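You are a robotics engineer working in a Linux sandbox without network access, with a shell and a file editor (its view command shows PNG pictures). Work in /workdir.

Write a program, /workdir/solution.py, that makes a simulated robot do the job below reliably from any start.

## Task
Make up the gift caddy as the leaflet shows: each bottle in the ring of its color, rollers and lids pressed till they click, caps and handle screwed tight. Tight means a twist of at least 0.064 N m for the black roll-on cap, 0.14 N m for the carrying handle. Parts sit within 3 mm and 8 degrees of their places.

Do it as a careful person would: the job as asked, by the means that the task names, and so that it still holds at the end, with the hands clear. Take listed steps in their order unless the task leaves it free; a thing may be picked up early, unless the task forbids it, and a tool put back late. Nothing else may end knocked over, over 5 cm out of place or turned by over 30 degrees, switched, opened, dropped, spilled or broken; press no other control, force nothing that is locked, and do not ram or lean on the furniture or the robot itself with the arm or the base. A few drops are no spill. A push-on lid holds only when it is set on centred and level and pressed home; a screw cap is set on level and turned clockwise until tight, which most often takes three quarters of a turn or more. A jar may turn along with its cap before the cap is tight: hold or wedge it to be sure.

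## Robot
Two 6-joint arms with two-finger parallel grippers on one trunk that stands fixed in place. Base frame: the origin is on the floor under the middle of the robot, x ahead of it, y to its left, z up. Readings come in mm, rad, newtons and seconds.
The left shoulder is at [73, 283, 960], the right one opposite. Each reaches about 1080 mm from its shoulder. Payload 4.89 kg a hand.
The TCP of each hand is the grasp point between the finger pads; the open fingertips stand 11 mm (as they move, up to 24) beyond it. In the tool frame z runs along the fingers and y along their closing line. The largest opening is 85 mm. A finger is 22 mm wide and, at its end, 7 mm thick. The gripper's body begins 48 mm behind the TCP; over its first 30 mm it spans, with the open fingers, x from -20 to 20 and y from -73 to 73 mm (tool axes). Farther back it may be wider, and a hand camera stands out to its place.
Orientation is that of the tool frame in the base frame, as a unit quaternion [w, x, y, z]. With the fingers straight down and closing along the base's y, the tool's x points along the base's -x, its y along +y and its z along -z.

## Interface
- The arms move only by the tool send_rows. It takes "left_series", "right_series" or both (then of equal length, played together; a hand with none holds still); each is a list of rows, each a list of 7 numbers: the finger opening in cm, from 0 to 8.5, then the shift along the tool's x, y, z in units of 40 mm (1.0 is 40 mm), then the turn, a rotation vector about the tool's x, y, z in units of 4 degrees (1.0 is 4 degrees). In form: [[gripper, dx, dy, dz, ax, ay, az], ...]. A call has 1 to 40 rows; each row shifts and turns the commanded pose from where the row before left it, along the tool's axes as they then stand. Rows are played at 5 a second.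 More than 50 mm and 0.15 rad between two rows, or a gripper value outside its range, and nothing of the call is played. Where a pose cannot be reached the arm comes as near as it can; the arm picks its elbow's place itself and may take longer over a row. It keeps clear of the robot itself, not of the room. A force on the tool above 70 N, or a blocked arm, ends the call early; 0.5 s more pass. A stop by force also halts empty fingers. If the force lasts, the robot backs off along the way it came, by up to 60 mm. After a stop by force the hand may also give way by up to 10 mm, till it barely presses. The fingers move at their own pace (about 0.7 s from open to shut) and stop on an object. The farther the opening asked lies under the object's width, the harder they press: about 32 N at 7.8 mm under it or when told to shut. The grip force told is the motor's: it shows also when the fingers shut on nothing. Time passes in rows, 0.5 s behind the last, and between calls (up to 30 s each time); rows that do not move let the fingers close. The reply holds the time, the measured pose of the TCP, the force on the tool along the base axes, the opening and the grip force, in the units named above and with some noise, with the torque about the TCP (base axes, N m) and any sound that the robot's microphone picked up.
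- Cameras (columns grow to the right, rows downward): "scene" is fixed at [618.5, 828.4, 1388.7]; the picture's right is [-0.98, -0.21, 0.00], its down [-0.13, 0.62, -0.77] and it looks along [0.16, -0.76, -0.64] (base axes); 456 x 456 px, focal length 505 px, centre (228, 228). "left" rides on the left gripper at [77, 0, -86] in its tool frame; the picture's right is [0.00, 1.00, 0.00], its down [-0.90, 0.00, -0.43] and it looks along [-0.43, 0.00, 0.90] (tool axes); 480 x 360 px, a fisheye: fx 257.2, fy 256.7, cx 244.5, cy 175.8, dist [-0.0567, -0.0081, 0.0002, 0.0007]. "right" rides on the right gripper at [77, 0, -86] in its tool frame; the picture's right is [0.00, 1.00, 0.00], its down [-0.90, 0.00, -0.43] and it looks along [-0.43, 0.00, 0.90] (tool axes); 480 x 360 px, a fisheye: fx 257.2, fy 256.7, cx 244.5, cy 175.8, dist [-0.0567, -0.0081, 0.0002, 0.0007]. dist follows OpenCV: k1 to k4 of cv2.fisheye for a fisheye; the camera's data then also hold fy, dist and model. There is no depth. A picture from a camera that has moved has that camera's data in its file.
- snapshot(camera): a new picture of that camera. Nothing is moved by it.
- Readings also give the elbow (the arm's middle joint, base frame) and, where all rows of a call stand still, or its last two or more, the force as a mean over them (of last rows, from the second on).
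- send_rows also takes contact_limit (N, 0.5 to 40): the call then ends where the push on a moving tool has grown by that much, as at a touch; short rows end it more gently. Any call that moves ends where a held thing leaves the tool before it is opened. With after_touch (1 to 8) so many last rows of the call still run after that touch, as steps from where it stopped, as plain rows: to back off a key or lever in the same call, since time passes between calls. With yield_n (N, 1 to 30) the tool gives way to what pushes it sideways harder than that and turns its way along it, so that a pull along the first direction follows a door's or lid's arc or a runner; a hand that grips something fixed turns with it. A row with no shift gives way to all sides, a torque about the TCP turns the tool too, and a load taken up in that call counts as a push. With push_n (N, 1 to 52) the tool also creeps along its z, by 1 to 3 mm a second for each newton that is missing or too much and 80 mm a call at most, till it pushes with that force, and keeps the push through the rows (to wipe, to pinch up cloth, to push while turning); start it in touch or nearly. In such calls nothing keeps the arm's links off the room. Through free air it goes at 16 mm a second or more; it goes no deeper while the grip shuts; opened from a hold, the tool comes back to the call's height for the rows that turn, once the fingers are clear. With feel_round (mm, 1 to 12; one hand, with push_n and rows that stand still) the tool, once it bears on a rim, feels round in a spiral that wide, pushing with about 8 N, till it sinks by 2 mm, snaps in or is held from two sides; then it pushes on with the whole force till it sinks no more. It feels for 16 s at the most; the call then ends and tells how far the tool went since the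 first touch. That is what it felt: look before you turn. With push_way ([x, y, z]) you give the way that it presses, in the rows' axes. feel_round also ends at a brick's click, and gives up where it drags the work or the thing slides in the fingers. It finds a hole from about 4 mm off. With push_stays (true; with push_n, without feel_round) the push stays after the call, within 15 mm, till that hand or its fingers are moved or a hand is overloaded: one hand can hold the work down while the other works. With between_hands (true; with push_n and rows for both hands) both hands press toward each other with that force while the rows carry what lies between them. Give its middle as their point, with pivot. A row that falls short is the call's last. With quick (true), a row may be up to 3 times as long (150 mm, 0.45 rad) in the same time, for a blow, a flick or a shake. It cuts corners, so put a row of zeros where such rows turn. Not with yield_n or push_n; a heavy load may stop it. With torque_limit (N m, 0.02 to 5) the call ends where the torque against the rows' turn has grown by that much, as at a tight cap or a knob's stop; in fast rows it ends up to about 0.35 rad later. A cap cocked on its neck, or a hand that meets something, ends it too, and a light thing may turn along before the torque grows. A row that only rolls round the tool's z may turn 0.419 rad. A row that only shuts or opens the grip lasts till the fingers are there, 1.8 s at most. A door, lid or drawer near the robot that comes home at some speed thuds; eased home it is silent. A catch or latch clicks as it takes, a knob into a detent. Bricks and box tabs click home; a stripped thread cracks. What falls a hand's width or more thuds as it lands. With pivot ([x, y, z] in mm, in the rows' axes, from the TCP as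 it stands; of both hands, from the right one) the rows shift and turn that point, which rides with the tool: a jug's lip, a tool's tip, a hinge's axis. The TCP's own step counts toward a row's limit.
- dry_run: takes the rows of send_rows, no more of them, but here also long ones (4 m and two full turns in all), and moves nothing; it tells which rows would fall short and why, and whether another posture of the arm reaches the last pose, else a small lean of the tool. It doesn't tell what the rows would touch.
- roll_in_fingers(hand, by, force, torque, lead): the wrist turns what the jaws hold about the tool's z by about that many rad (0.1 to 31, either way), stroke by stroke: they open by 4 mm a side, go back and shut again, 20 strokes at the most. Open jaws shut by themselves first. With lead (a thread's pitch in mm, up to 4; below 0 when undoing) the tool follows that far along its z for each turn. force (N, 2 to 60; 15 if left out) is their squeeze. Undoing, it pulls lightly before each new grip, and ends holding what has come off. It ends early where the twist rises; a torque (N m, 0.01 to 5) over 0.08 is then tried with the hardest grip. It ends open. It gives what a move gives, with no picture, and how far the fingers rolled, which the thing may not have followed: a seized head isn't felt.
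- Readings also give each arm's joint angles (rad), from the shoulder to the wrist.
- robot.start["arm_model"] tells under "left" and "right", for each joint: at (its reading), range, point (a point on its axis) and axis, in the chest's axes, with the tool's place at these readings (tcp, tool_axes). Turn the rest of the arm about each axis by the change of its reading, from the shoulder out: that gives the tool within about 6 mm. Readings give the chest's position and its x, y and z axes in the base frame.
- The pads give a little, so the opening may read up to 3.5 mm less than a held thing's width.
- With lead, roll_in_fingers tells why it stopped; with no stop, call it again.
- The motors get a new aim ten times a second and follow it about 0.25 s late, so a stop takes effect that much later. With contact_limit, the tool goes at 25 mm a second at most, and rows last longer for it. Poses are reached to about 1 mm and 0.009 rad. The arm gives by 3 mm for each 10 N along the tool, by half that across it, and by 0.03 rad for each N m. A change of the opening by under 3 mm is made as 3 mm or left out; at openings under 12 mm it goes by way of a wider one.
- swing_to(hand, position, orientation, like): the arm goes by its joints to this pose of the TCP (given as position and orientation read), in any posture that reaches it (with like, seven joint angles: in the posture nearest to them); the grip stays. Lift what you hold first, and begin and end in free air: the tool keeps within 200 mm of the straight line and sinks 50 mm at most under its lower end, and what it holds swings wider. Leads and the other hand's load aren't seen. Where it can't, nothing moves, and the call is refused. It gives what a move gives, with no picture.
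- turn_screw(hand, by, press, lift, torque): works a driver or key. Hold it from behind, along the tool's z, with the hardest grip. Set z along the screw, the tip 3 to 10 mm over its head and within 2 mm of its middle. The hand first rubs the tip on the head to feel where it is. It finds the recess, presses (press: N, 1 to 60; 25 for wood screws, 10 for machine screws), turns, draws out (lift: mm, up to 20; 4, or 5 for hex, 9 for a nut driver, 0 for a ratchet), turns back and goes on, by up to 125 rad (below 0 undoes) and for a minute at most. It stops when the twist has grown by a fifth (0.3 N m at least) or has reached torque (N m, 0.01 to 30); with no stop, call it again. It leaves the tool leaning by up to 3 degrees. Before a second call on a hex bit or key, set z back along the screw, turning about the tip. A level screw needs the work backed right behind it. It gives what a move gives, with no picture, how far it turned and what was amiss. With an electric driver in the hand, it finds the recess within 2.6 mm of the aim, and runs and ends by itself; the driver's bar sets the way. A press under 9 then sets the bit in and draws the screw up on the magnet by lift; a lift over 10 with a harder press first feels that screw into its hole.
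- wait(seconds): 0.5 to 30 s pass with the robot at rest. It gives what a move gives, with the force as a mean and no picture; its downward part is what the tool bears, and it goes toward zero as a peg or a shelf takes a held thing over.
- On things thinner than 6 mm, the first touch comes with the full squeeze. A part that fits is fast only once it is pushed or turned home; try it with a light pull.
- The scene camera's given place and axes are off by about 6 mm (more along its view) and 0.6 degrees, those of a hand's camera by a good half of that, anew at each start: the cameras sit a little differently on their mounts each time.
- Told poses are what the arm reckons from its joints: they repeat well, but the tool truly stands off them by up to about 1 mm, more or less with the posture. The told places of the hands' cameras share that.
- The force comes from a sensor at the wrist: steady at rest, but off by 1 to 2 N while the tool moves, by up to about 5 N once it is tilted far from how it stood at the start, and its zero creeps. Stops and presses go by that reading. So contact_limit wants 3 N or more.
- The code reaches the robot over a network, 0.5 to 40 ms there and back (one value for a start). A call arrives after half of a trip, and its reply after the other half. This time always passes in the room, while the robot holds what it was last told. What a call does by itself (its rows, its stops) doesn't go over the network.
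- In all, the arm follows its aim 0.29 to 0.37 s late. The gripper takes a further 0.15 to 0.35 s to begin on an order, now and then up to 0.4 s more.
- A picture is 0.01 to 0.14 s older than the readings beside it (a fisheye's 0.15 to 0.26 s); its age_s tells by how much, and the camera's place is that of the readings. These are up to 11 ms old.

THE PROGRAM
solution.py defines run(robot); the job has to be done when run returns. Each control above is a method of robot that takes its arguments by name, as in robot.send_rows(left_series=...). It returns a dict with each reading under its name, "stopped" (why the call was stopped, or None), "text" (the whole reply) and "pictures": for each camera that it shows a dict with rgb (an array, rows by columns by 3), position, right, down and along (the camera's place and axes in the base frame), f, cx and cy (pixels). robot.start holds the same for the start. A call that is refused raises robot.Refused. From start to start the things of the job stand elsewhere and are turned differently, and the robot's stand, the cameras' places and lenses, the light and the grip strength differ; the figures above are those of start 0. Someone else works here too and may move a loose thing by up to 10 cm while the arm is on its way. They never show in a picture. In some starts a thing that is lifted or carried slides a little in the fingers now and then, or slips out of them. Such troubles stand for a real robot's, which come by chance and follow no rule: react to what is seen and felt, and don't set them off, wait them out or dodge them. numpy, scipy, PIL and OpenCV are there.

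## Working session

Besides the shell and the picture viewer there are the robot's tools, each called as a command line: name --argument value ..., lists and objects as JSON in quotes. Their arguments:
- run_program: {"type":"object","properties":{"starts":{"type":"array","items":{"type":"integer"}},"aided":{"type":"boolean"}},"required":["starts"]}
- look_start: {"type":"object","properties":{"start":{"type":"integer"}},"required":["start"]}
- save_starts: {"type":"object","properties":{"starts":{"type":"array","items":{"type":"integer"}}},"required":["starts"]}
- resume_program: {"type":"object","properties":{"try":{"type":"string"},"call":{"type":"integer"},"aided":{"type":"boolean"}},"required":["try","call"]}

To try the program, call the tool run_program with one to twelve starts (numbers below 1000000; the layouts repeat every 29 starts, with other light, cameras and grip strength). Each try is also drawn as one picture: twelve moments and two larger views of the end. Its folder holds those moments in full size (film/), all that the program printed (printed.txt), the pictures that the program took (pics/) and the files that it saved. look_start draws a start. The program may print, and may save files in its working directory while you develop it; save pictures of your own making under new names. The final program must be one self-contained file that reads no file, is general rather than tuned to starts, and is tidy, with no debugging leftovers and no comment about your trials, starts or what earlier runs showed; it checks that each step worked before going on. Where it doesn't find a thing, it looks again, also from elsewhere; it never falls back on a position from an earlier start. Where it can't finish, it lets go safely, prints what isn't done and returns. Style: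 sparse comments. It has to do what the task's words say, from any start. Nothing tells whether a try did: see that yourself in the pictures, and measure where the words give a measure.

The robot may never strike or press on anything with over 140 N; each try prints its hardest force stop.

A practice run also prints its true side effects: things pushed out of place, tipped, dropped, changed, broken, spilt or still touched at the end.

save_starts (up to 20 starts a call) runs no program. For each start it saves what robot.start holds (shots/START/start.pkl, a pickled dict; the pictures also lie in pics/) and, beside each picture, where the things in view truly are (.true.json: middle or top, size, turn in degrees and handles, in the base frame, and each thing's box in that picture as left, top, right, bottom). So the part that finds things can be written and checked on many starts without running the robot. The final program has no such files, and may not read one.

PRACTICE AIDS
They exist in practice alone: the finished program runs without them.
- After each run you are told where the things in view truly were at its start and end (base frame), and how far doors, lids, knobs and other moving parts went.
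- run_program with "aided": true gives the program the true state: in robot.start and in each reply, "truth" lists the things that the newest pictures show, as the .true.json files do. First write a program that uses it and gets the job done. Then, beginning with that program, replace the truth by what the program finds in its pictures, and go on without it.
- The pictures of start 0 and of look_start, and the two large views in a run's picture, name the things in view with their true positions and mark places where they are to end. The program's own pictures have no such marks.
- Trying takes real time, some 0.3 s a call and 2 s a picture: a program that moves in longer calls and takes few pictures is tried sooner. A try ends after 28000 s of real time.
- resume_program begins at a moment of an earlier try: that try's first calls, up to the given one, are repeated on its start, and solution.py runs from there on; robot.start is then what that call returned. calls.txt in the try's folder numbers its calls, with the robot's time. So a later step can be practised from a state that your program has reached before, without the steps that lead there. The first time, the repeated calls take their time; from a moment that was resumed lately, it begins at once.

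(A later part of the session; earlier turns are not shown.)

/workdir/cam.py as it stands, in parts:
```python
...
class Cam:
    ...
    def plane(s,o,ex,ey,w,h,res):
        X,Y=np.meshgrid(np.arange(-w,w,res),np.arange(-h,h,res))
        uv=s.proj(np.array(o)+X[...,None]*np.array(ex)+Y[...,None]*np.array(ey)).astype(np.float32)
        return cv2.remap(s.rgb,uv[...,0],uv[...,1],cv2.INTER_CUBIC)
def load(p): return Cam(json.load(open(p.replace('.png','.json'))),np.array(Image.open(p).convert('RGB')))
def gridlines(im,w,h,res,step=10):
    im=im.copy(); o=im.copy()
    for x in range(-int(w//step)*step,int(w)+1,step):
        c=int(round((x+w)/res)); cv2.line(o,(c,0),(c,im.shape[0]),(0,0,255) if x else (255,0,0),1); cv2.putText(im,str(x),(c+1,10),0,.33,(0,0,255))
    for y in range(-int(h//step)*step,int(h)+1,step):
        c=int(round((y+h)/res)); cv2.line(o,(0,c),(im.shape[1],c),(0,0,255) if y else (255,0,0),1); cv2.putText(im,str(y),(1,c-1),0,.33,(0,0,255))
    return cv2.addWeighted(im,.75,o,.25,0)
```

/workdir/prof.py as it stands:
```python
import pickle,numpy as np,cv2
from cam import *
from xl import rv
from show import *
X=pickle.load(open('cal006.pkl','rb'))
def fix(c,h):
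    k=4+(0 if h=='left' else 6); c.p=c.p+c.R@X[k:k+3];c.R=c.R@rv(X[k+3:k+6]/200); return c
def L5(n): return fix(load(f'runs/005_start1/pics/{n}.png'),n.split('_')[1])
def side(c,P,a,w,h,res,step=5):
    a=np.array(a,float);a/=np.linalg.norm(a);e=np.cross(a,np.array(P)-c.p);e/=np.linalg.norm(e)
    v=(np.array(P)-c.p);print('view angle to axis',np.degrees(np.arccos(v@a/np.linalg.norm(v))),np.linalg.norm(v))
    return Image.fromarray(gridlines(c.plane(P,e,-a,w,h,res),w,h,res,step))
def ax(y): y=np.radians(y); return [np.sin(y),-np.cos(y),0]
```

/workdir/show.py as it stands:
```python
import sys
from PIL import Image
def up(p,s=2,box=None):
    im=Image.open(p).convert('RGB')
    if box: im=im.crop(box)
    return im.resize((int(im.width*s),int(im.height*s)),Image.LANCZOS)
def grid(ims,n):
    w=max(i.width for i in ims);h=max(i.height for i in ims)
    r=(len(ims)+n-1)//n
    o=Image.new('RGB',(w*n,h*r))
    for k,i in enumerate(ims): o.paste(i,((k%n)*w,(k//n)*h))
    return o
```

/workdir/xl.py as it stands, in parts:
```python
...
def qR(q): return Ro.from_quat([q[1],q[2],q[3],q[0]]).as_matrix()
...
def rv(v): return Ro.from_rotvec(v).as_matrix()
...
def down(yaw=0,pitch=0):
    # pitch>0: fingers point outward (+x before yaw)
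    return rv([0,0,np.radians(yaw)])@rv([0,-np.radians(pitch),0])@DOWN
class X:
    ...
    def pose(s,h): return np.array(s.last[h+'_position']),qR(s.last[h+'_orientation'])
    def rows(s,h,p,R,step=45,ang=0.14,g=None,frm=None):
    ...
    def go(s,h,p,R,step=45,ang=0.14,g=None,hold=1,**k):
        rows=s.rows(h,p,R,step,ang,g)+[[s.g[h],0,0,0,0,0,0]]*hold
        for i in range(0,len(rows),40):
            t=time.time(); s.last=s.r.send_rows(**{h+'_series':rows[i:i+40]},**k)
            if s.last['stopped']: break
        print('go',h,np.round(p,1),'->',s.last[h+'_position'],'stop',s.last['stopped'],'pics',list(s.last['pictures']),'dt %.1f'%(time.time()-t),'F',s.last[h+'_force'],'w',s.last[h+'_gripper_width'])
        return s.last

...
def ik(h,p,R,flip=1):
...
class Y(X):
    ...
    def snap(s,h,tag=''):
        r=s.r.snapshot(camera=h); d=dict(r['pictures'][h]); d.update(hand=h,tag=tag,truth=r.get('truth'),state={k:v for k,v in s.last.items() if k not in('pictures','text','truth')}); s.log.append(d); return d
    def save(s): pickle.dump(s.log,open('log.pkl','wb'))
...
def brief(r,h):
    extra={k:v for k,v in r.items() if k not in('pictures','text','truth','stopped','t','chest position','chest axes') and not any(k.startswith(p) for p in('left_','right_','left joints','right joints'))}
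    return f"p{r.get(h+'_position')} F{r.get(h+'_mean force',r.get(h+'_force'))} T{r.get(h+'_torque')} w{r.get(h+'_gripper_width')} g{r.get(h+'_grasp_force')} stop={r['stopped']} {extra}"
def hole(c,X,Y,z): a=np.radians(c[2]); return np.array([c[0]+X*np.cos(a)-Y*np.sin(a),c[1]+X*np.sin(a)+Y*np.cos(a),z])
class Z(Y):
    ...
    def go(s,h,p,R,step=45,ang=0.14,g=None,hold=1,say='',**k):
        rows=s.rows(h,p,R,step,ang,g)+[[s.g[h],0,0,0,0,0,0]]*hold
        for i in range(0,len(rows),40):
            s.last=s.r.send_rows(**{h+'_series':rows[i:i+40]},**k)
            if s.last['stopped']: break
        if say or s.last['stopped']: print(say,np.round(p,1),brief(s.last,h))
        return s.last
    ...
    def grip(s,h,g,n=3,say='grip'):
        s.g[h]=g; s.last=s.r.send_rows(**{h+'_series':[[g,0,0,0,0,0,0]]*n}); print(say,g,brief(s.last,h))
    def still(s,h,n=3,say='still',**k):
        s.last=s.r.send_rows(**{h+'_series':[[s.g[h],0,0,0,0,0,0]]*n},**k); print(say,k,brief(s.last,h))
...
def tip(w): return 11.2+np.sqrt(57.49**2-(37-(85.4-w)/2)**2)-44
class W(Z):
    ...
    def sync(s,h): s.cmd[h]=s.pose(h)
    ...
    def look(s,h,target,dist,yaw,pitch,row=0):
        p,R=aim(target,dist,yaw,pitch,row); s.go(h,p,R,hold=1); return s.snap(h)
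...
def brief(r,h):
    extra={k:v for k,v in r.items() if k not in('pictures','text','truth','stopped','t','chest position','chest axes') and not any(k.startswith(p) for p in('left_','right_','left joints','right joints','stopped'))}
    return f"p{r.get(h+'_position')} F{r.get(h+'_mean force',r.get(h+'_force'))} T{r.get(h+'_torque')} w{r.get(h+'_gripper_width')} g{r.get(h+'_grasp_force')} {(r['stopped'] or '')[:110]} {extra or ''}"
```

View /workdir/v/a.png

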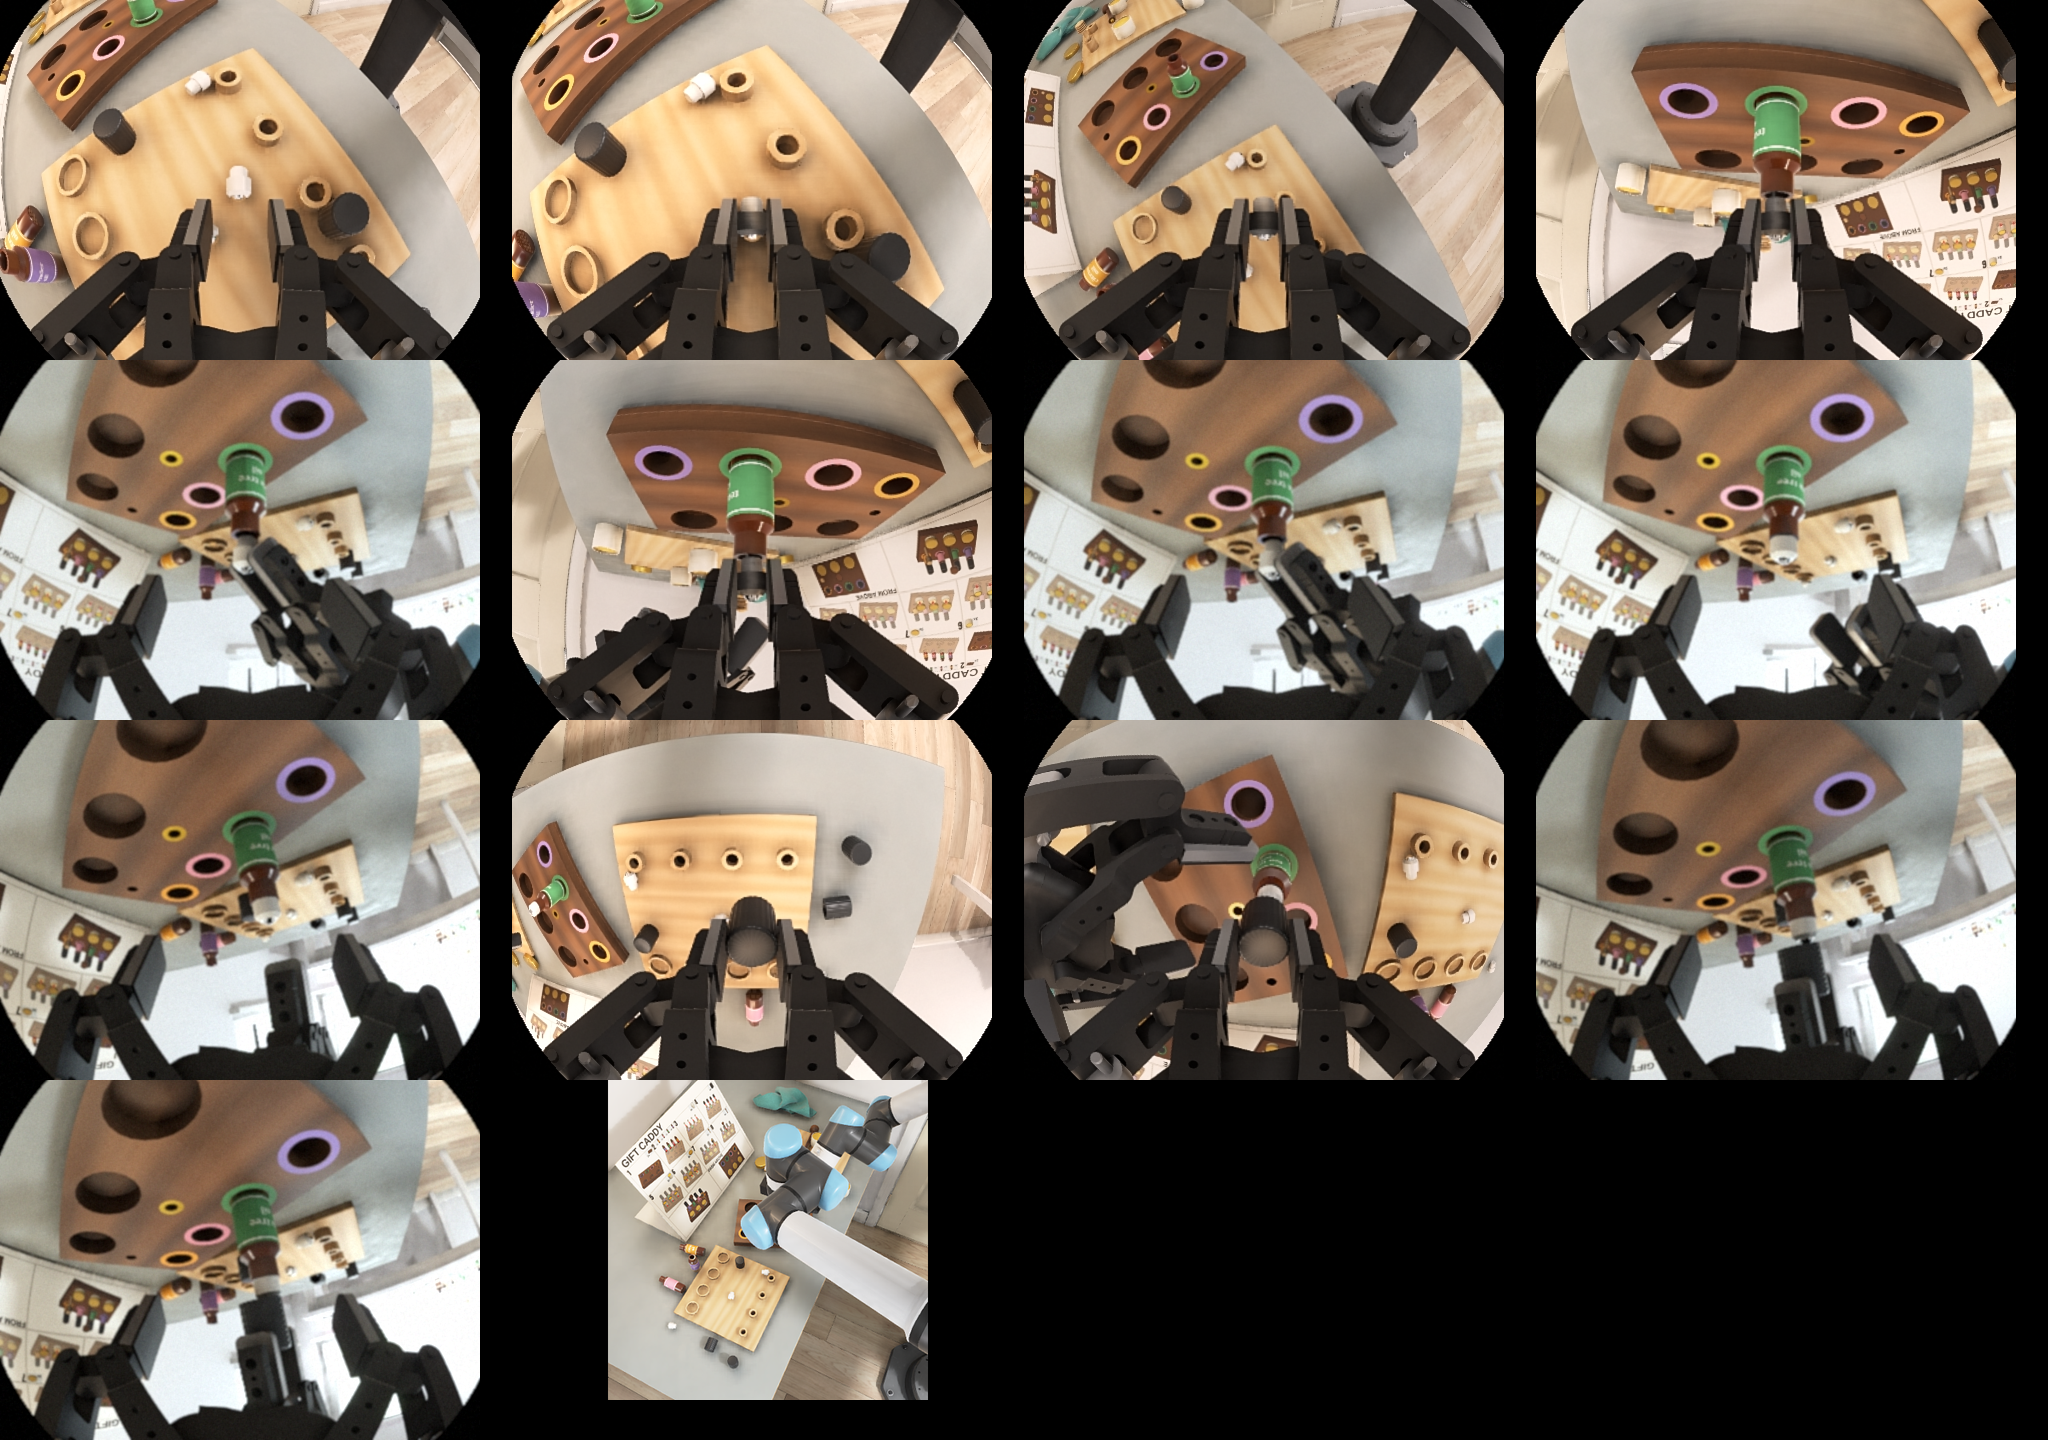

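```bash
cd /workdir; python3 - <<'E'
import json
from xl import *
for s in range(29):
    t=[t for c in['left','right','scene'] for t in json.load(open(f'shots/{s}/pics/000_{c}.true.json'))['things'] if t['name']=='caddy block'][0]
    c=(t['centre'][0],t['centre'][1],t['yaw'])
    o=[]
    for X,Y,z in[(-84,46,865),(-28,46,865),(28,46,865),(84,46,865),(0,0,905),(92,-3,860),(-72,-46,815),(0,-46,815),(72,-46,815)]:
        m=[ik(h,hole(c,X,Y,z),down())[1] for h in('left','right')]; o.append('%4d/%4d'%tuple(m))
    print('%2d'%s,'%4d %4d %4d'%c,' '.join(o[:4]),'| H',o[4],'| D',o[5],'|',' '.join(o[6:]))
E
```

```text
 0  844   55   48  113/  89  100/  35   82/ -18   62/ -72 | H   39/ -11 | D   15/ -91 |   29/  57   12/ -10  -10/ -78
 1  804  -29   22  129/ 148   97/  94   62/  39   25/ -15 | H   35/  63 | D  -14/ -17 |   54/ 156   14/  84  -28/  11
 2  793  -21  -21  147/  92   92/  60   36/  25  -18/ -11 | H   48/  69 | D  -32/  19 |  126/ 168   56/ 121  -14/  70
 3  775   54   39  182/ 141  162/  86  138/  30  111/ -25 | H  100/  46 | D   66/ -35 |  100/ 129   75/  57   45/ -13
 4  807  -26  -11  136/ 100   84/  59   30/  17  -22/ -25 | H   34/  59 | D  -43/  -1 |  100/ 161   34/ 104  -32/  45
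 5  782  -65  147  -41/  99   13/ 131   69/ 161  124/ 188 | H   34/  98 | D  135/ 149 |  -21/  39   50/  76  123/ 109
 6  842   44  169  -47/ -32    6/  12   59/  55  111/  96 | H   36/  -4 | D  135/  69 |   -6/ -73   63/ -19  134/  31
 7  789   49   42  164/ 135  147/  80  126/  24  102/ -30 | H   85/  37 | D   56/ -43 |   81/ 116   60/  45   32/ -25
 8  799   -9  -35  135/  57   81/  37   25/  14  -29/ -11 | H   49/  58 | D  -31/  27 |  141/ 147   69/ 116   -2/  81
 9  746   -7  164   11/  83   64/ 124  117/ 164  169/ 201 | H   95/ 102 | D  194/ 169 |   54/  37  124/  86  195/ 131
10  821   49   20  156/  89  118/  35   78/ -17   36/ -72 | H   57/  11 | D    0/ -69 |   87/ 106   40/  35   -9/ -36
11  822   35  -87   55/ -55   32/ -27    5/  -2  -23/  19 | H   50/  17 | D   13/  68 |  142/  36  107/  74   67/ 107
12  768   -9   87   80/ 176  110/ 147  138/ 115  162/  81 | H   75/  85 | D  122/  39 |   17/  99   52/  63   82/  23
13  791   48   73  118/ 138  131/  95  142/  51  148/   6 | H   83/  36 | D  101/ -27 |   40/  74   55/  22   64/ -31
14  741  -30    7  189/ 183  147/ 133  103/  83   58/  33 | H   87/ 118 | D   24/  44 |  125/ 221   74/ 153   20/  84
15  839  -55  -93   -4/ -28  -27/   0  -52/  24  -80/  46 | H   -7/  44 | D  -42/  95 |   82/  63   48/ 101   10/ 134
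16  731  -63  -86   98/  74   67/  99   33/ 120   -3/ 138 | H   77/ 142 | D   27/ 188 |  175/ 169  129/ 203   79/ 231
17  786   -2  119   21/ 117   71/ 120  120/ 119  168/ 115 | H   64/  66 | D  149/  66 |   -4/  35   56/  37  116/  33
18  806   39  -88   70/ -45   47/ -16   21/  10   -6/  33 | H   66/  28 | D   30/  82 |  158/  45  123/  85   84/ 120
19  734   76  169   62/  48  115/  89  167/ 128  219/ 165 | H  145/  67 | D  244/ 133 |  105/   1  176/  49  246/  95
20  810   20   -3  157/  83  107/  40   55/  -5    3/ -51 | H   54/  35 | D  -20/ -31 |  113/ 137   50/  76  -13/  13
21  804  -50 -100   17/  -5    0/  28  -19/  60  -42/  89 | H   24/  72 | D   -1/ 136 |  109/  80   83/ 127   52/ 169
22  802  -50  -38  111/  73   56/  53    1/  30  -53/   4 | H   26/  74 | D  -55/  43 |  118/ 163   46/ 133  -26/  98
23  828   47  -98   36/ -74   23/ -38    7/  -4  -12/  27 | H   50/   6 | D   30/  72 |  131/   8  111/  57   85/ 103
24  812  -77   20   97/ 163   65/ 109   30/  53   -5/  -1 | H    3/  77 | D  -46/  -3 |   21/ 169  -17/  97  -60/  24
25  811  -59   -3  117/ 126   68/  80   19/  32  -31/ -15 | H   14/  70 | D  -58/   0 |   67/ 173    6/ 109  -55/  43
26  820   -4   74   63/ 137   80/  98   93/  58  103/  15 | H   34/  38 | D   57/ -20 |  -12/  68    5/  21   18/ -29
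27  789   27 -179  -10/   5   37/  55   84/ 104  130/ 152 | H   75/  49 | D  165/ 134 |   49/ -19  114/  41  178/ 101
28  735   56    3  240/ 128  192/  84  143/  38   93/  -8 | H  135/  77 | D   65/  10 |  188/ 181  129/ 119   68/  55
```

```bash
cd /workdir; cat > solution.py <<'E'
import sys; sys.path.insert(0,'/workdir')
from xl import *
def run(robot):
    x=W(robot); h='left'; C=(803.6,-29.0,22.4); D=down(); Zv=np.array([0,0,1.])
    H=hole(C,-28,46,0)
    a=np.array([.53,.848,0]); P=np.array([771.3,221.3,758])
    z=(-a-Zv)/2**.5; xt=(Zv-a)/2**.5; R=np.c_[xt,np.cross(z,xt),z]
    corner=P+a*4-Zv*6.5; p=corner+11*xt-tip(16)*z
    x.go(h,p-z*60+Zv*40,R,g=2.8); x.go(h,p,R,step=15); x.grip(h,.8)
    x.go(h,p+Zv*130,R)
    o=R.T@(P-11*a-p); R2=down(-60,45); top=823
    x.go(h,H+Zv*(top+70)-R2@o,R2)
    x.go(h,H+Zv*(top+4)-R2@o,R2,step=15)
    x.go(h,H+Zv*(top-9)-R2@o,R2,step=3,contact_limit=4,say='set'); print('bottom at',x.pose(h)[0]+R2@o); x.snap(h)
    x.grip(h,2.8); x.go(h,x.cmd[h][0]-R2[:,2]*50,R2); x.sync(h)
    x.go(h,H+Zv*900,D,g=0); x.go(h,H+Zv*875,D,hold=1); x.snap(h)
    x.go(h,H+Zv*850,D,contact_limit=3,say='touch')
    for n in (10,15,20,25,30,40): x.still(h,6,push_n=n)
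    x.sync(h); x.go(h,H+Zv*920,D); x.sync(h)
    P=np.array([728.6,277,750.]); x.go(h,P+Zv*150,D,g=3.8); x.go(h,P+Zv*(31-16+24),D,step=25,say='at cap'); x.grip(h,1.8)
    x.go(h,P+Zv*170,D); x.go(h,H+Zv*920,D); x.go(h,H+Zv*(top+39+16),D,step=15,hold=1); x.snap(h)
    x.go(h,H+Zv*(top+39-25),D,step=3,contact_limit=4,say='cap set'); x.snap(h)
    x.still(h,5,push_n=6); x.sync(h)
    for i in range(6):
        p,R=x.cmd[h]; x.go(h,p,R@rv([0,0,.4]),ang=.1,push_n=6,torque_limit=.1,say='turn free')
    x.grip(h,3.8); x.go(h,H+Zv*930,x.cmd[h][1]); x.sync(h); x.snap(h)
    x.go(h,H+Zv*930,down(90))
    R=down(100,70); p=H+Zv*788-R[:,2]*10
    for s in (1,-1): print(ik('right',p,R@np.diag([s,s,1])))
    x.save()
E
```

```text
(no output)
```

resume_program --try "runs/008_start1" --call 28

```text
start 1: the program ran to its end; ended at 104 s after 41 calls; force stops 0; side effects: none; picture: runs/011_start1/film.png
truly, at the start (base frame, mm): caddy block middle [804.0, -29.0, 752.0], turned 22.0 degrees; lavender roll-on bottle middle [942.0, 200.0, 777.0], turned -156.0 degrees; tea tree roll-on bottle middle [812.0, 277.0, 787.0], turned -39.0 degrees; rose roll-on bottle middle [974.0, 273.0, 753.0], turned 90.0 degrees; citrus roll-on bottle middle [981.0, 156.0, 753.0], turned -79.0 degrees; honey balm pot middle [813.0, -250.0, 767.0], turned -90.0 degrees; honey balm pot middle [661.0, -243.0, 757.0], turned 75.0 degrees; honey balm pot middle [813.0, -400.0, 767.0], turned -90.0 degrees; small honey dipper middle [893.0, -275.0, 794.0], turned -90.0 degrees; ball roller middle [911.0, 372.0, 748.0], turned -161.0 degrees; black roll-on cap middle [792.0, 371.0, 753.0], turned 8.0 degrees; ball roller middle [808.0, 235.0, 758.0], turned -165.0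 degrees; black roll-on cap middle [721.0, 384.0, 755.0], turned 59.0 degrees; ball roller middle [772.0, 221.0, 758.0], turned -32.0 degrees; black roll-on cap middle [729.0, 277.0, 765.0], turned 168.0 degrees; ball roller middle [755.0, 130.0, 758.0], turned -73.0 degrees
truly, at the end (base frame, mm): caddy block middle [804.0, -29.0, 752.0], turned 22.0 degrees; lavender roll-on bottle middle [942.0, 200.0, 777.0], turned -156.0 degrees; tea tree roll-on bottle middle [760.0, 2.0, 786.0], turned -69.0 degrees; rose roll-on bottle middle [974.0, 273.0, 753.0], turned 90.0 degrees; citrus roll-on bottle middle [981.0, 156.0, 753.0], turned -79.0 degrees; honey balm pot middle [813.0, -250.0, 767.0], turned -90.0 degrees; honey balm pot middle [661.0, -243.0, 757.0], turned 75.0 degrees; honey balm pot middle [813.0, -400.0, 767.0], turned -90.0 degrees; small honey dipper middle [893.0, -275.0, 794.0], turned -90.0 degrees; ball roller middle [911.0, 372.0, 748.0], turned -161.0 degrees; black roll-on cap middle [792.0, 371.0, 753.0], turned 8.0 degrees; ball roller middle [808.0, 235.0, 758.0], turned -165.0 degrees; black roll-on cap middle [721.0, 384.0, 755.0], turned 59.0 degrees; black roll-on cap middle [760.0, 2.0, 830.0], turned 30.0 degrees; ball roller middle [755.0, 130.0, 758.0], turned -73.0 degrees; black roll-on cap middle [832.0, 138.0, 765.0], turned -154.0 degrees
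pped in row 5 (left hand): the force on the tool changed by as much as was asked; the commanded pose now li 
bottom at [760.15204771   2.50177821 816.55215517]
grip 2.8 p[750.8, 18.7, 841.2] F[1.18, -0.72, -0.74] T[-0.07, 0.1, -0.13] w27.7 g0.1  
touch [760.2   2.9 850. ] p[759.6, 2.5, 862.3] F[-0.4, -0.3, 1.2] T[0.05, -0.04, 0.0] w0.0 g27.0 stopped in row 1 (left hand): the force on the tool changed by as much as was asked; the commanded pose now li 
still {'push_n': 10} p[760.5, 2.2, 861.9] F[-1.16, 0.29, 8.27] T[0.08, 0.0, 0.0] w0.0 g27.3  
still {'push_n': 15} p[760.4, 2.1, 861.0] F[-1.18, 0.36, 13.38] T[0.1, 0.03, 0.0] w0.0 g26.6  {'heard': 'snap'}
still {'push_n': 20} p[760.6, 2.0, 860.9] F[-1.5, 0.12, 18.93] T[0.08, 0.0, 0.01] w0.0 g26.6  
still {'push_n': 25} p[760.8, 1.6, 860.8] F[-1.73, 0.31, 24.17] T[0.11, 0.03, 0.0] w0.0 g26.6  
still {'push_n': 30} p[761.2, 2.3, 860.6] F[-2.54, 0.82, 29.17] T[0.07, 0.07, 0.02] w0.0 g27.2  
still {'push_n': 40} p[761.6, 2.0, 860.5] F[-3.31, 1.13, 38.58] T[0.06, 0.06, 0.01] w0.0 g26.5  
at cap [728.6 277.  789. ] p[729.2, 276.6, 789.1] F[-0.3, 0.0, -0.4] T[0.01, -0.03, 0.01] w38.2 g0.1  
grip 1.8 p[729.2, 276.7, 789.1] F[-0.21, -0.14, -0.27] T[0.03, -0.04, 0.02] w25.6 g36.0  
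cap set [760.2   2.9 837. ] p[760.1, 2.3, 855.2] F[0.5, -0.6, 0.7] T[0.07, 0.06, 0.0] w25.6 g36.7 stopped in row 10 (left hand): the force on the tool changed by as much as was asked; the commanded pose now l 
still {'push_n': 6} p[760.4, 2.1, 855.2] F[-0.41, -0.07, 5.36] T[0.1, 0.13, 0.0] w25.6 g36.3  
turn free [760.4   2.1 855.2] p[760.4, 2.4, 855.0] F[-1.5, 0.1, 6.0] T[0.03, 0.01, 0.01] w25.6 g36.2  
turn free [760.4   2.4 855. ] p[760.3, 2.0, 854.8] F[-0.7, -0.1, 5.7] T[0.13, 0.08, 0.0] w25.6 g35.8  
turn free [760.3   2.  854.8] p[760.4, 1.7, 854.5] F[-1.2, 0.6, 6.1] T[0.04, 0.06, 0.02] w25.6 g36.2  
turn free [760.4   1.7 854.5] p[760.7, 1.9, 854.3] F[-0.5, 0.2, 5.7] T[0.14, -0.03, 0.01] w25.6 g36.6  
turn free [760.7   1.9 854.3] p[760.2, 1.8, 854.1] F[-0.6, 0.8, 6.8] T[0.14, -0.06, 0.02] w25.6 g36.3  
turn free [760.2   1.8 854.1] p[760.2, 1.7, 854.0] F[-0.4, 0.1, 6.2] T[0.21, -0.06, -0.01] w25.6 g36.0  
grip 3.8 p[760.2, 1.8, 854.0] F[-0.44, -0.77, 0.0] T[0.1, -0.06, -0.02] w37.4 g0.0  
(array([ 0.07443634,  1.05866461,  1.26352166,  2.05423464,  0.36256826,
       -1.85641197]), np.float64(157.30211741446362))
(array([0.07443634, 1.05866461, 1.26352166, 2.05423464, 0.36256826,
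       1.28518069]), np.float64(157.30211741446362))
```

```bash
cd /workdir; cat > solution.py <<'E'
import sys; sys.path.insert(0,'/workdir')
from xl import *
def run(robot):
    x=W(robot)
    x.go('right',[650,-150,1000],down(),g=3.0,hold=4)
    x.go('left',[650,250,1050],down(),g=8.5)
    x.look('left',[620,-150,1060],230,-90,55,row=-8)
    x.go('right',[650,-150,1000],down(90),hold=1); x.snap('left'); x.snap('right')
    x.go('right',[650,-150,1000],down(-90),hold=1); x.snap('left'); x.snap('right')
    x.go('right',[650,-150,1000],down(-90),g=8.5,hold=5); x.snap('left'); x.snap('right')
    x.go('right',[650,-150,1000],down(0),g=3,hold=5)
    x.look('left',[600,-150,1150],400,-90,65,row=-8); x.snap('right')
    x.save()
E
```

```text
(no output)
```

run_program --starts '[1]'

```text
start 1: the program ran to its end; ended at 25 s after 17 calls; force stops 0; side effects: none; picture: runs/012_start1/film.png
truly, at the start (base frame, mm): caddy block middle [804.0, -29.0, 752.0], turned 22.0 degrees; lavender roll-on bottle middle [942.0, 200.0, 777.0], turned -156.0 degrees; tea tree roll-on bottle middle [812.0, 277.0, 787.0], turned -39.0 degrees; rose roll-on bottle middle [974.0, 273.0, 753.0], turned 90.0 degrees; citrus roll-on bottle middle [981.0, 156.0, 753.0], turned -79.0 degrees; honey balm pot middle [813.0, -250.0, 767.0], turned -90.0 degrees; honey balm pot middle [661.0, -243.0, 757.0], turned 75.0 degrees; honey balm pot middle [813.0, -400.0, 767.0], turned -90.0 degrees; small honey dipper middle [893.0, -275.0, 794.0], turned -90.0 degrees; ball roller middle [911.0, 372.0, 748.0], turned -161.0 degrees; black roll-on cap middle [792.0, 371.0, 753.0], turned 8.0 degrees; ball roller middle [808.0, 235.0, 758.0], turned -165.0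 degrees; black roll-on cap middle [721.0, 384.0, 755.0], turned 59.0 degrees; ball roller middle [772.0, 221.0, 758.0], turned -32.0 degrees; black roll-on cap middle [729.0, 277.0, 765.0], turned 168.0 degrees; ball roller middle [755.0, 130.0, 758.0], turned -73.0 degrees
truly, at the end (base frame, mm): caddy block middle [804.0, -29.0, 752.0], turned 22.0 degrees; lavender roll-on bottle middle [942.0, 200.0, 777.0], turned -156.0 degrees; tea tree roll-on bottle middle [812.0, 277.0, 787.0], turned -39.0 degrees; rose roll-on bottle middle [974.0, 273.0, 753.0], turned 90.0 degrees; citrus roll-on bottle middle [981.0, 156.0, 753.0], turned -79.0 degrees; honey balm pot middle [813.0, -250.0, 767.0], turned -90.0 degrees; honey balm pot middle [661.0, -243.0, 757.0], turned 75.0 degrees; honey balm pot middle [813.0, -400.0, 767.0], turned -90.0 degrees; small honey dipper middle [893.0, -275.0, 794.0], turned -90.0 degrees; ball roller middle [911.0, 372.0, 748.0], turned -161.0 degrees; black roll-on cap middle [792.0, 371.0, 753.0], turned 8.0 degrees; ball roller middle [808.0, 235.0, 758.0], turned -165.0 degrees; black roll-on cap middle [721.0, 384.0, 755.0], turned 59.0 degrees; ball roller middle [772.0, 221.0, 758.0], turned -32.0 degrees; black roll-on cap middle [729.0, 277.0, 765.0], turned 168.0 degrees; ball roller middle [755.0, 130.0, 758.0], turned -73.0 degrees
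```

```bash
cd /workdir; python3 - <<'E'
from prof import *
from xl import qR
import glob
L=pickle.load(open(sorted(glob.glob('runs/*/log.pkl'))[-1],'rb'))
ims=[]
for i,ax_ in[(0,0),(1,1),(3,1),(5,1),(7,0)]:
    d=L[i];c=fix(Cam(d),'left');p=np.array(d['state']['right_position']);R=qR(d['state']['right_orientation'])
    print(np.round((c.p-p)@R))
    if i==7: ims.append(Image.fromarray(gridlines(c.plane(p-R[:,2]*140,R[:,ax_],R[:,2],200,200,.6),200,200,.6,20)))
    else: ims.append(Image.fromarray(gridlines(c.plane(p-R[:,2]*60,R[:,ax_],R[:,2],110,110,.33),110,110,.33)))
grid(ims,3).save('v/a.png')
E
```

```text
[  28.  218. -130.]
[-218.   28. -130.]
[ 218.  -28. -130.]
[ 218.  -27. -130.]
[  48.  395. -202.]
```

View /workdir/v/a.png

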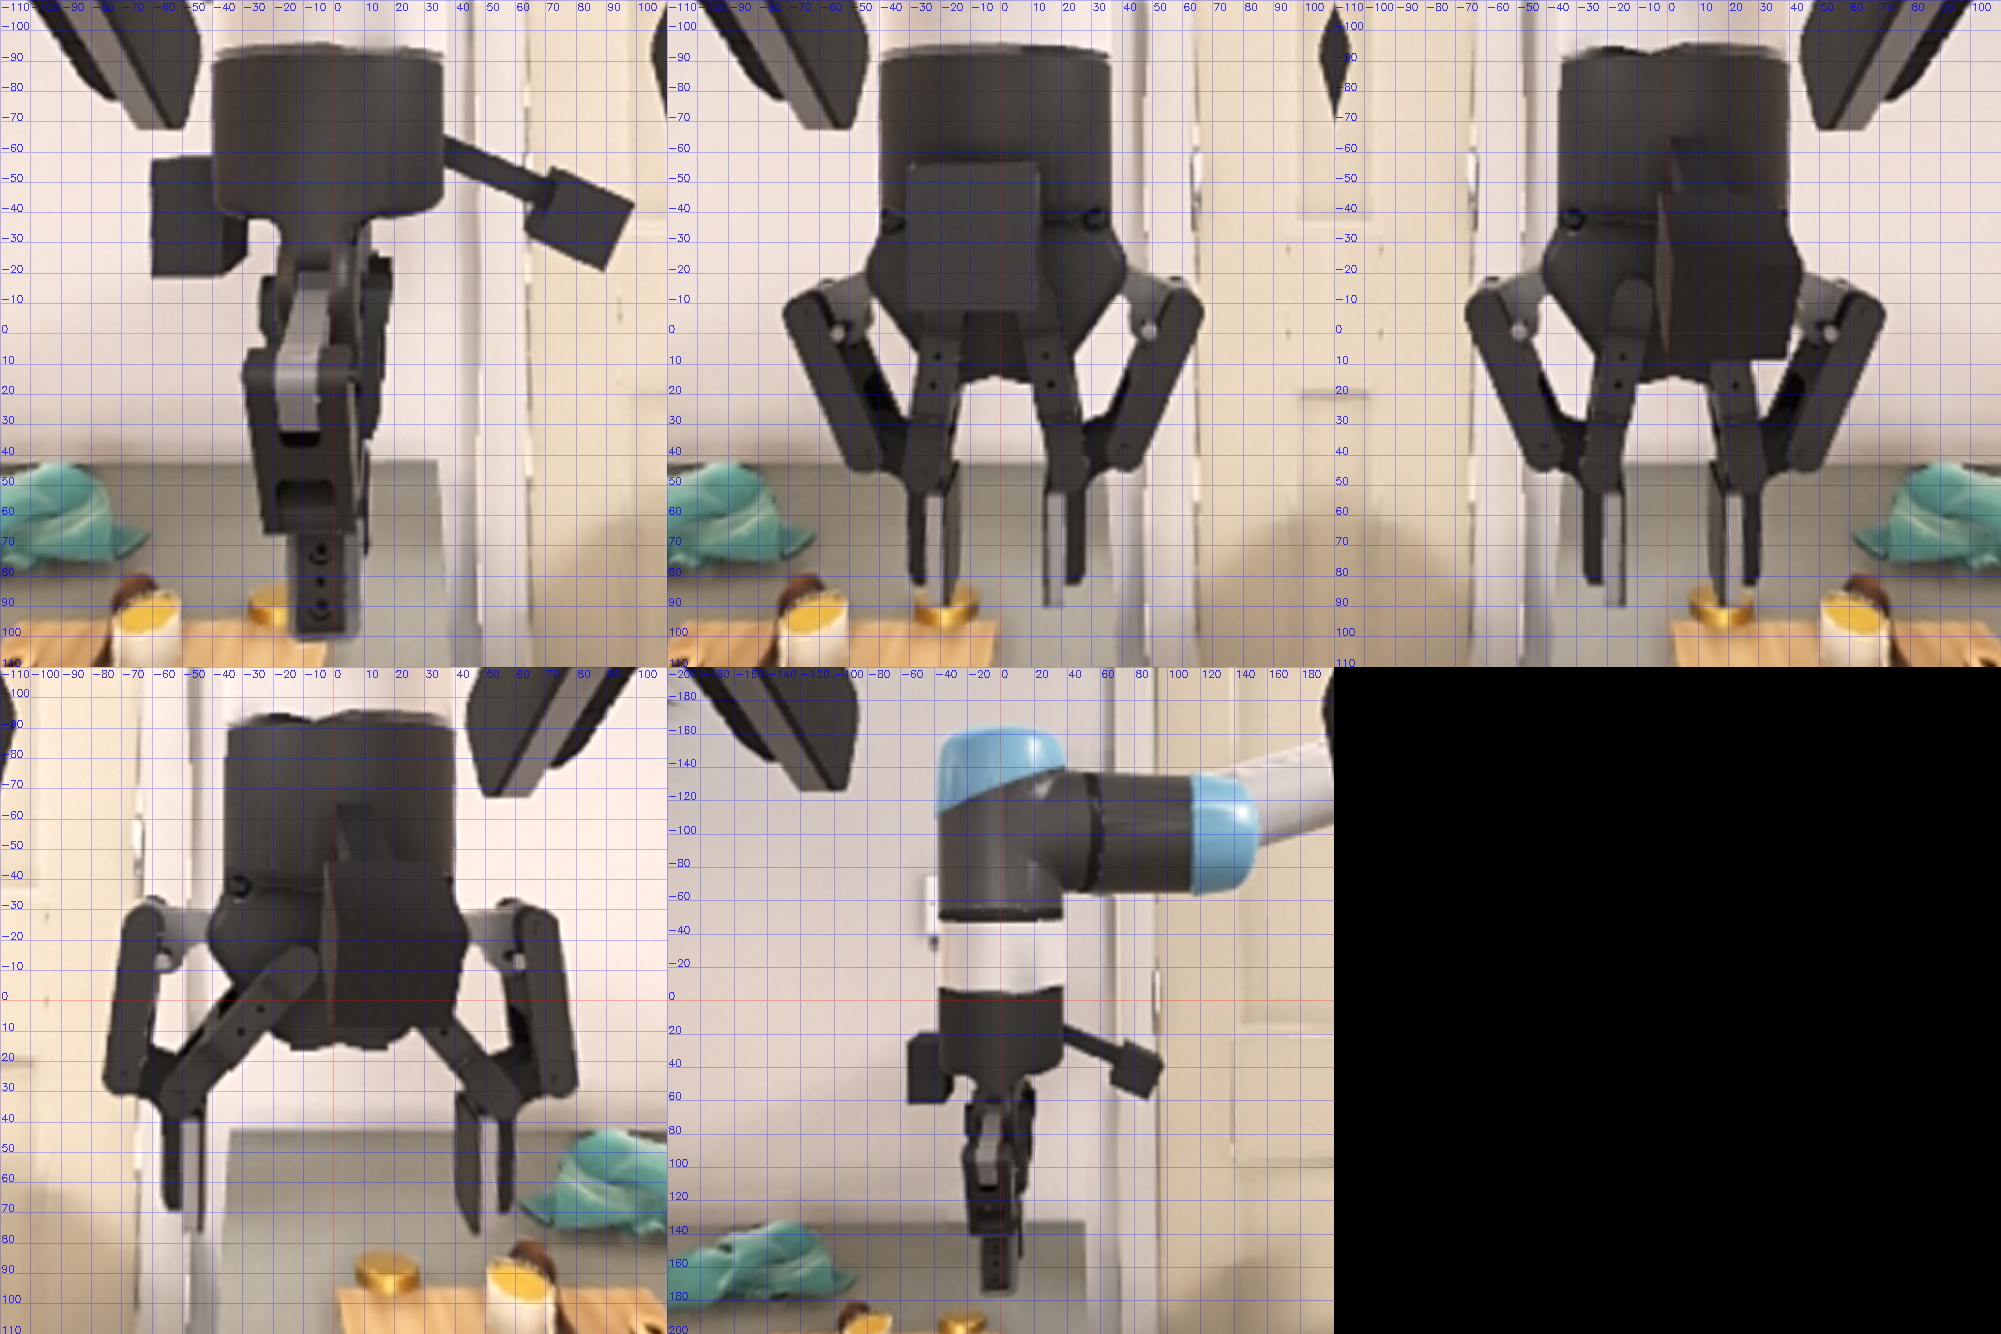

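```bash
cd /workdir; tail -3 runs/011_start1/calls.txt; cat >> xl.py <<'E'
def fk(h,q):
    s=1 if h=='left' else -1; phi=-s*q[0]; U=np.array([np.cos(phi),np.sin(phi),0]);V=np.array([-np.sin(phi),np.cos(phi),0]);Zv=np.array([0,0,1.])
    th=q[1]+q[2]-q[3]; d=np.cos(th)*U-np.sin(th)*Zv; n=np.cross(V,d)
    Wc=np.array([60,420*s,960])+425*(np.sin(q[1])*U+np.cos(q[1])*Zv)+392*(np.sin(q[1]+q[2])*U+np.cos(q[1]+q[2])*Zv)+100*d-134*s*V
    z=np.sin(q[4])*n-s*np.cos(q[4])*V; x=rv(-s*q[5]*z)@(-d)
    return Wc+242*z,np.c_[x,np.cross(z,x),z]
def jgo(s,h,p,R,say=''):
    q0=ik(h,*s.cmd[h])[0];q1=ik(h,p,R)[0]; n=int(np.ceil(max(abs(q1-q0).max()/.08,np.linalg.norm(p-s.cmd[h][0])/30))); rows=[];cur=s.cmd[h]
    for i in range(1,n+1):
        nx=fk(h,q0+(q1-q0)*i/n); rows+=s.rows(h,*nx,frm=cur); cur=nx
    for i in range(0,len(rows),40): s.last=s.r.send_rows(**{h+'_series':rows[i:i+40]})
    s.cmd[h]=cur; print('jgo',np.round(p,1),np.round(q1,2),s.last[h+'_joint angles'],brief(s.last,h))
W.jgo=jgo
E
cat > solution.py <<'E'
import sys; sys.path.insert(0,'/workdir')
from xl import *
def run(robot):
    x=W(robot); h='left'; C=(803.6,-29.0,22.4); Zv=np.array([0,0,1.])
    H=hole(C,-28,46,0)
    x.go(h,H+Zv*1000,down(-90))
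    R=down(105,78)@np.diag([-1,-1,1]); p=H+Zv*787-R[:,2]*15
    x.g['right']=3.8
    x.jgo('right',p-R[:,2]*50+Zv*130,R); x.go('right',p-R[:,2]*50,R,step=25,say='pre'); x.snap('right'); x.go('right',p,R,step=10,say='at'); x.grip('right',1.8); x.snap('right')
    z=854
    x.go(h,H+Zv*z,down(-30),step=20,say='down');robot.snapshot(camera='scene')
    tot=0
    for k in range(3):
        x.grip(h,1.8)
        for i in range(8):
            p,R=x.cmd[h]; r=x.go(h,p-Zv*.12,R@rv([0,0,.25]),ang=.05,hold=2,torque_limit=.15); tot+=.25
            print('%.2f'%tot,r['left_position'],r['left_mean force'],r['left_torque'],r['right_torque'],r['left_joint angles'][6],r.get('heard'))
            if r['stopped']: break
        if r['stopped']: break
        x.grip(h,3.6); x.go(h,x.cmd[h][0],down(-30))
    for i in range(10):
        p,R=x.cmd[h]; r=x.go(h,p,R@rv([0,0,.03]),hold=2)
        print(r['left_position'],r['left_mean force'],r['left_torque'],r['right_torque'],r['left_joint angles'][6],r.get('heard'))
    x.save()
E
```

```text
67 101.8 s send_rows
68 101.8 s snapshot
69 104.1 s send_rows
```

resume_program --try "runs/011_start1" --call 69

```text
start 1: the program crashed; ended at 130 s after 15 calls; force stops 0; side effects: caddy block is still touched; roll tea tree is still touched; roll cap2 is still touched; picture: runs/013_start1/film.png
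truly, at the start (base frame, mm): caddy block middle [804.0, -29.0, 752.0], turned 22.0 degrees; lavender roll-on bottle middle [942.0, 200.0, 777.0], turned -156.0 degrees; tea tree roll-on bottle middle [812.0, 277.0, 787.0], turned -39.0 degrees; rose roll-on bottle middle [974.0, 273.0, 753.0], turned 90.0 degrees; citrus roll-on bottle middle [981.0, 156.0, 753.0], turned -79.0 degrees; honey balm pot middle [813.0, -250.0, 767.0], turned -90.0 degrees; honey balm pot middle [661.0, -243.0, 757.0], turned 75.0 degrees; honey balm pot middle [813.0, -400.0, 767.0], turned -90.0 degrees; small honey dipper middle [893.0, -275.0, 794.0], turned -90.0 degrees; ball roller middle [911.0, 372.0, 748.0], turned -161.0 degrees; black roll-on cap middle [792.0, 371.0, 753.0], turned 8.0 degrees; ball roller middle [808.0, 235.0, 758.0], turned -165.0 degrees; black roll-on cap middle [721.0, 384.0, 755.0], turned 59.0 degrees; ball roller middle [772.0, 221.0, 758.0], turned -32.0 degrees; black roll-on cap middle [729.0, 277.0, 765.0], turned 168.0 degrees; ball roller middle [755.0, 130.0, 758.0], turned -73.0 degrees
truly, at the end (base frame, mm): caddy block middle [798.0, -15.0, 752.0], turned 19.0 degrees; lavender roll-on bottle middle [942.0, 200.0, 777.0], turned -156.0 degrees; tea tree roll-on bottle middle [758.0, 19.0, 786.0], turned -78.0 degrees; rose roll-on bottle middle [974.0, 273.0, 753.0], turned 90.0 degrees; citrus roll-on bottle middle [981.0, 156.0, 753.0], turned -79.0 degrees; honey balm pot middle [813.0, -250.0, 767.0], turned -90.0 degrees; small honey dipper middle [893.0, -275.0, 794.0], turned -90.0 degrees; ball roller middle [911.0, 372.0, 748.0], turned -161.0 degrees; black roll-on cap middle [792.0, 371.0, 753.0], turned 8.0 degrees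; ball roller middle [808.0, 235.0, 758.0], turned -165.0 degrees; black roll-on cap middle [721.0, 384.0, 755.0], turned 59.0 degrees; ball roller middle [759.0, 19.0, 827.0], turned 111.0 degrees; black roll-on cap middle [759.0, 19.0, 830.0], turned -19.0 degrees; ball roller middle [755.0, 130.0, 758.0], turned -73.0 degrees; black roll-on cap middle [832.0, 138.0, 765.0], turned -154.0 degrees; gold balm lid middle [966.0, -364.0, 746.0], turned -1.0 degrees
jgo [776.6 -58.6 930.5] [-0.    0.97  0.98  1.06  0.33  0.66] [-0.002, 0.967, 0.0, 0.977, 1.061, 0.337, 0.656] p[776.8, -58.4, 930.3] F[1.9, -2.5, -0.3] T[-0.06, 0.09, 0.25] w38.2 g0.1  
pre [776.6 -58.6 800.5] p[776.9, -58.4, 800.1] F[1.9, -2.2, 0.5] T[-0.15, 0.07, 0.28] w38.2 g0.1  
at [764.  -11.3 790.1] p[765.8, -14.5, 792.2] F[3.7, -7.7, 5.2] T[-0.72, -0.05, 0.35] w38.2 g0.1  
grip 1.8 p[765.0, -13.1, 791.4] F[3.99, -6.49, 4.18] T[-0.56, -0.03, 0.42] w18.0 g0.3  
down [760.2   2.9 854. ] p[763.4, 4.9, 866.1] F[2.7, 4.7, 19.2] T[0.51, -0.15, -0.07] w40.0 g5.5  
grip 1.8 p[763.9, 5.3, 870.1] F[3.6, 6.96, 23.9] T[0.65, -0.17, -0.13] w19.4 g5.1  
0.25 [763.3, 4.5, 869.5] [1.63, 4.65, 24.59] [0.56, -0.17, -0.06] [-0.09, 0.14, 0.27] -0.398 None
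0.50 [762.5, 2.7, 869.1] [-1.77, 2.89, 25.14] [0.53, -0.15, 0.0] [-0.16, 0.14, 0.15] -0.641 None
0.75 [760.3, 2.3, 869.6] [-5.06, 1.26, 25.72] [0.27, 0.4, 0.06] [-0.18, 0.09, 0.17] -0.892 None
1.00 [758.9, 1.7, 869.7] [-7.83, 0.38, 26.98] [0.33, 0.38, 0.1] [-0.12, 0.13, 0.08] -1.14 None
 [760.2   2.9 853.4] p[759.8, 1.6, 869.9] F[-1.8, -0.9, 3.8] T[0.17, 0.0, 0.0] w18.7 g0.6 stopped in row 4 (left hand): the held thing left the tool; the commanded pose is now the measured one 
Traceback (most recent call last):
  File "solution.py", line 17, in run
    print('%.2f'%tot,r['left_position'],r['left_mean force'],r['left_torque'],r['right_torque'],r['left_joint angles'][6],r.get('heard'))
                                        ~^^^^^^^^^^^^^^^^^^^
KeyError: 'left_mean force'
```

```bash
cd /workdir; cat > solution.py <<'E'
import sys; sys.path.insert(0,'/workdir')
from xl import *
def run(robot):
    x=W(robot); h='left'; C=(803.6,-29.0,22.4); Zv=np.array([0,0,1.])
    H=hole(C,-28,46,0)
    x.go(h,H+Zv*1000,down(-75))
    R=down(105,68)@np.diag([-1,-1,1]); p=H+Zv*790-R[:,2]*14
    x.g['right']=3.8
    x.jgo('right',p-R[:,2]*50+Zv*130,R); x.go('right',p-R[:,2]*50,R,step=25,say='pre'); x.snap('right'); x.go('right',p,R,step=10,say='at'); x.grip('right',1.8); x.snap('right')
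    z=854
    x.go(h,H+Zv*z,down(-35),step=20,say='down');robot.snapshot(camera='scene')
    tot=0
    for k in range(5):
        x.grip(h,1.8)
        for i in range(6):
            p,R=x.cmd[h]; r=x.go(h,p-Zv*.12,R@rv([0,0,.25]),ang=.05,hold=2,torque_limit=.12); tot+=.25
            print('%.2f'%tot,r['left_position'],r['left_force'],r['left_torque'][2],r['right_torque'][2],r['left_joint angles'][6],r.get('heard'))
            if r['stopped']: break
        if r['stopped']: break
        x.grip(h,3.6); x.go(h,x.cmd[h][0],down(-35))
    x.grip(h,3.6); x.go(h,x.cmd[h][0],down(-35)); x.grip(h,1.8)
    for i in range(22):
        p,R=x.cmd[h]; r=x.go(h,p,R@rv([0,0,.03]),hold=2)
        print(r['left_position'],r['left_force'],r['left_torque'][2],r['right_torque'][2],r['left_joint angles'][6],r.get('heard'))
    x.save()
E
```

```text
(no output)
```

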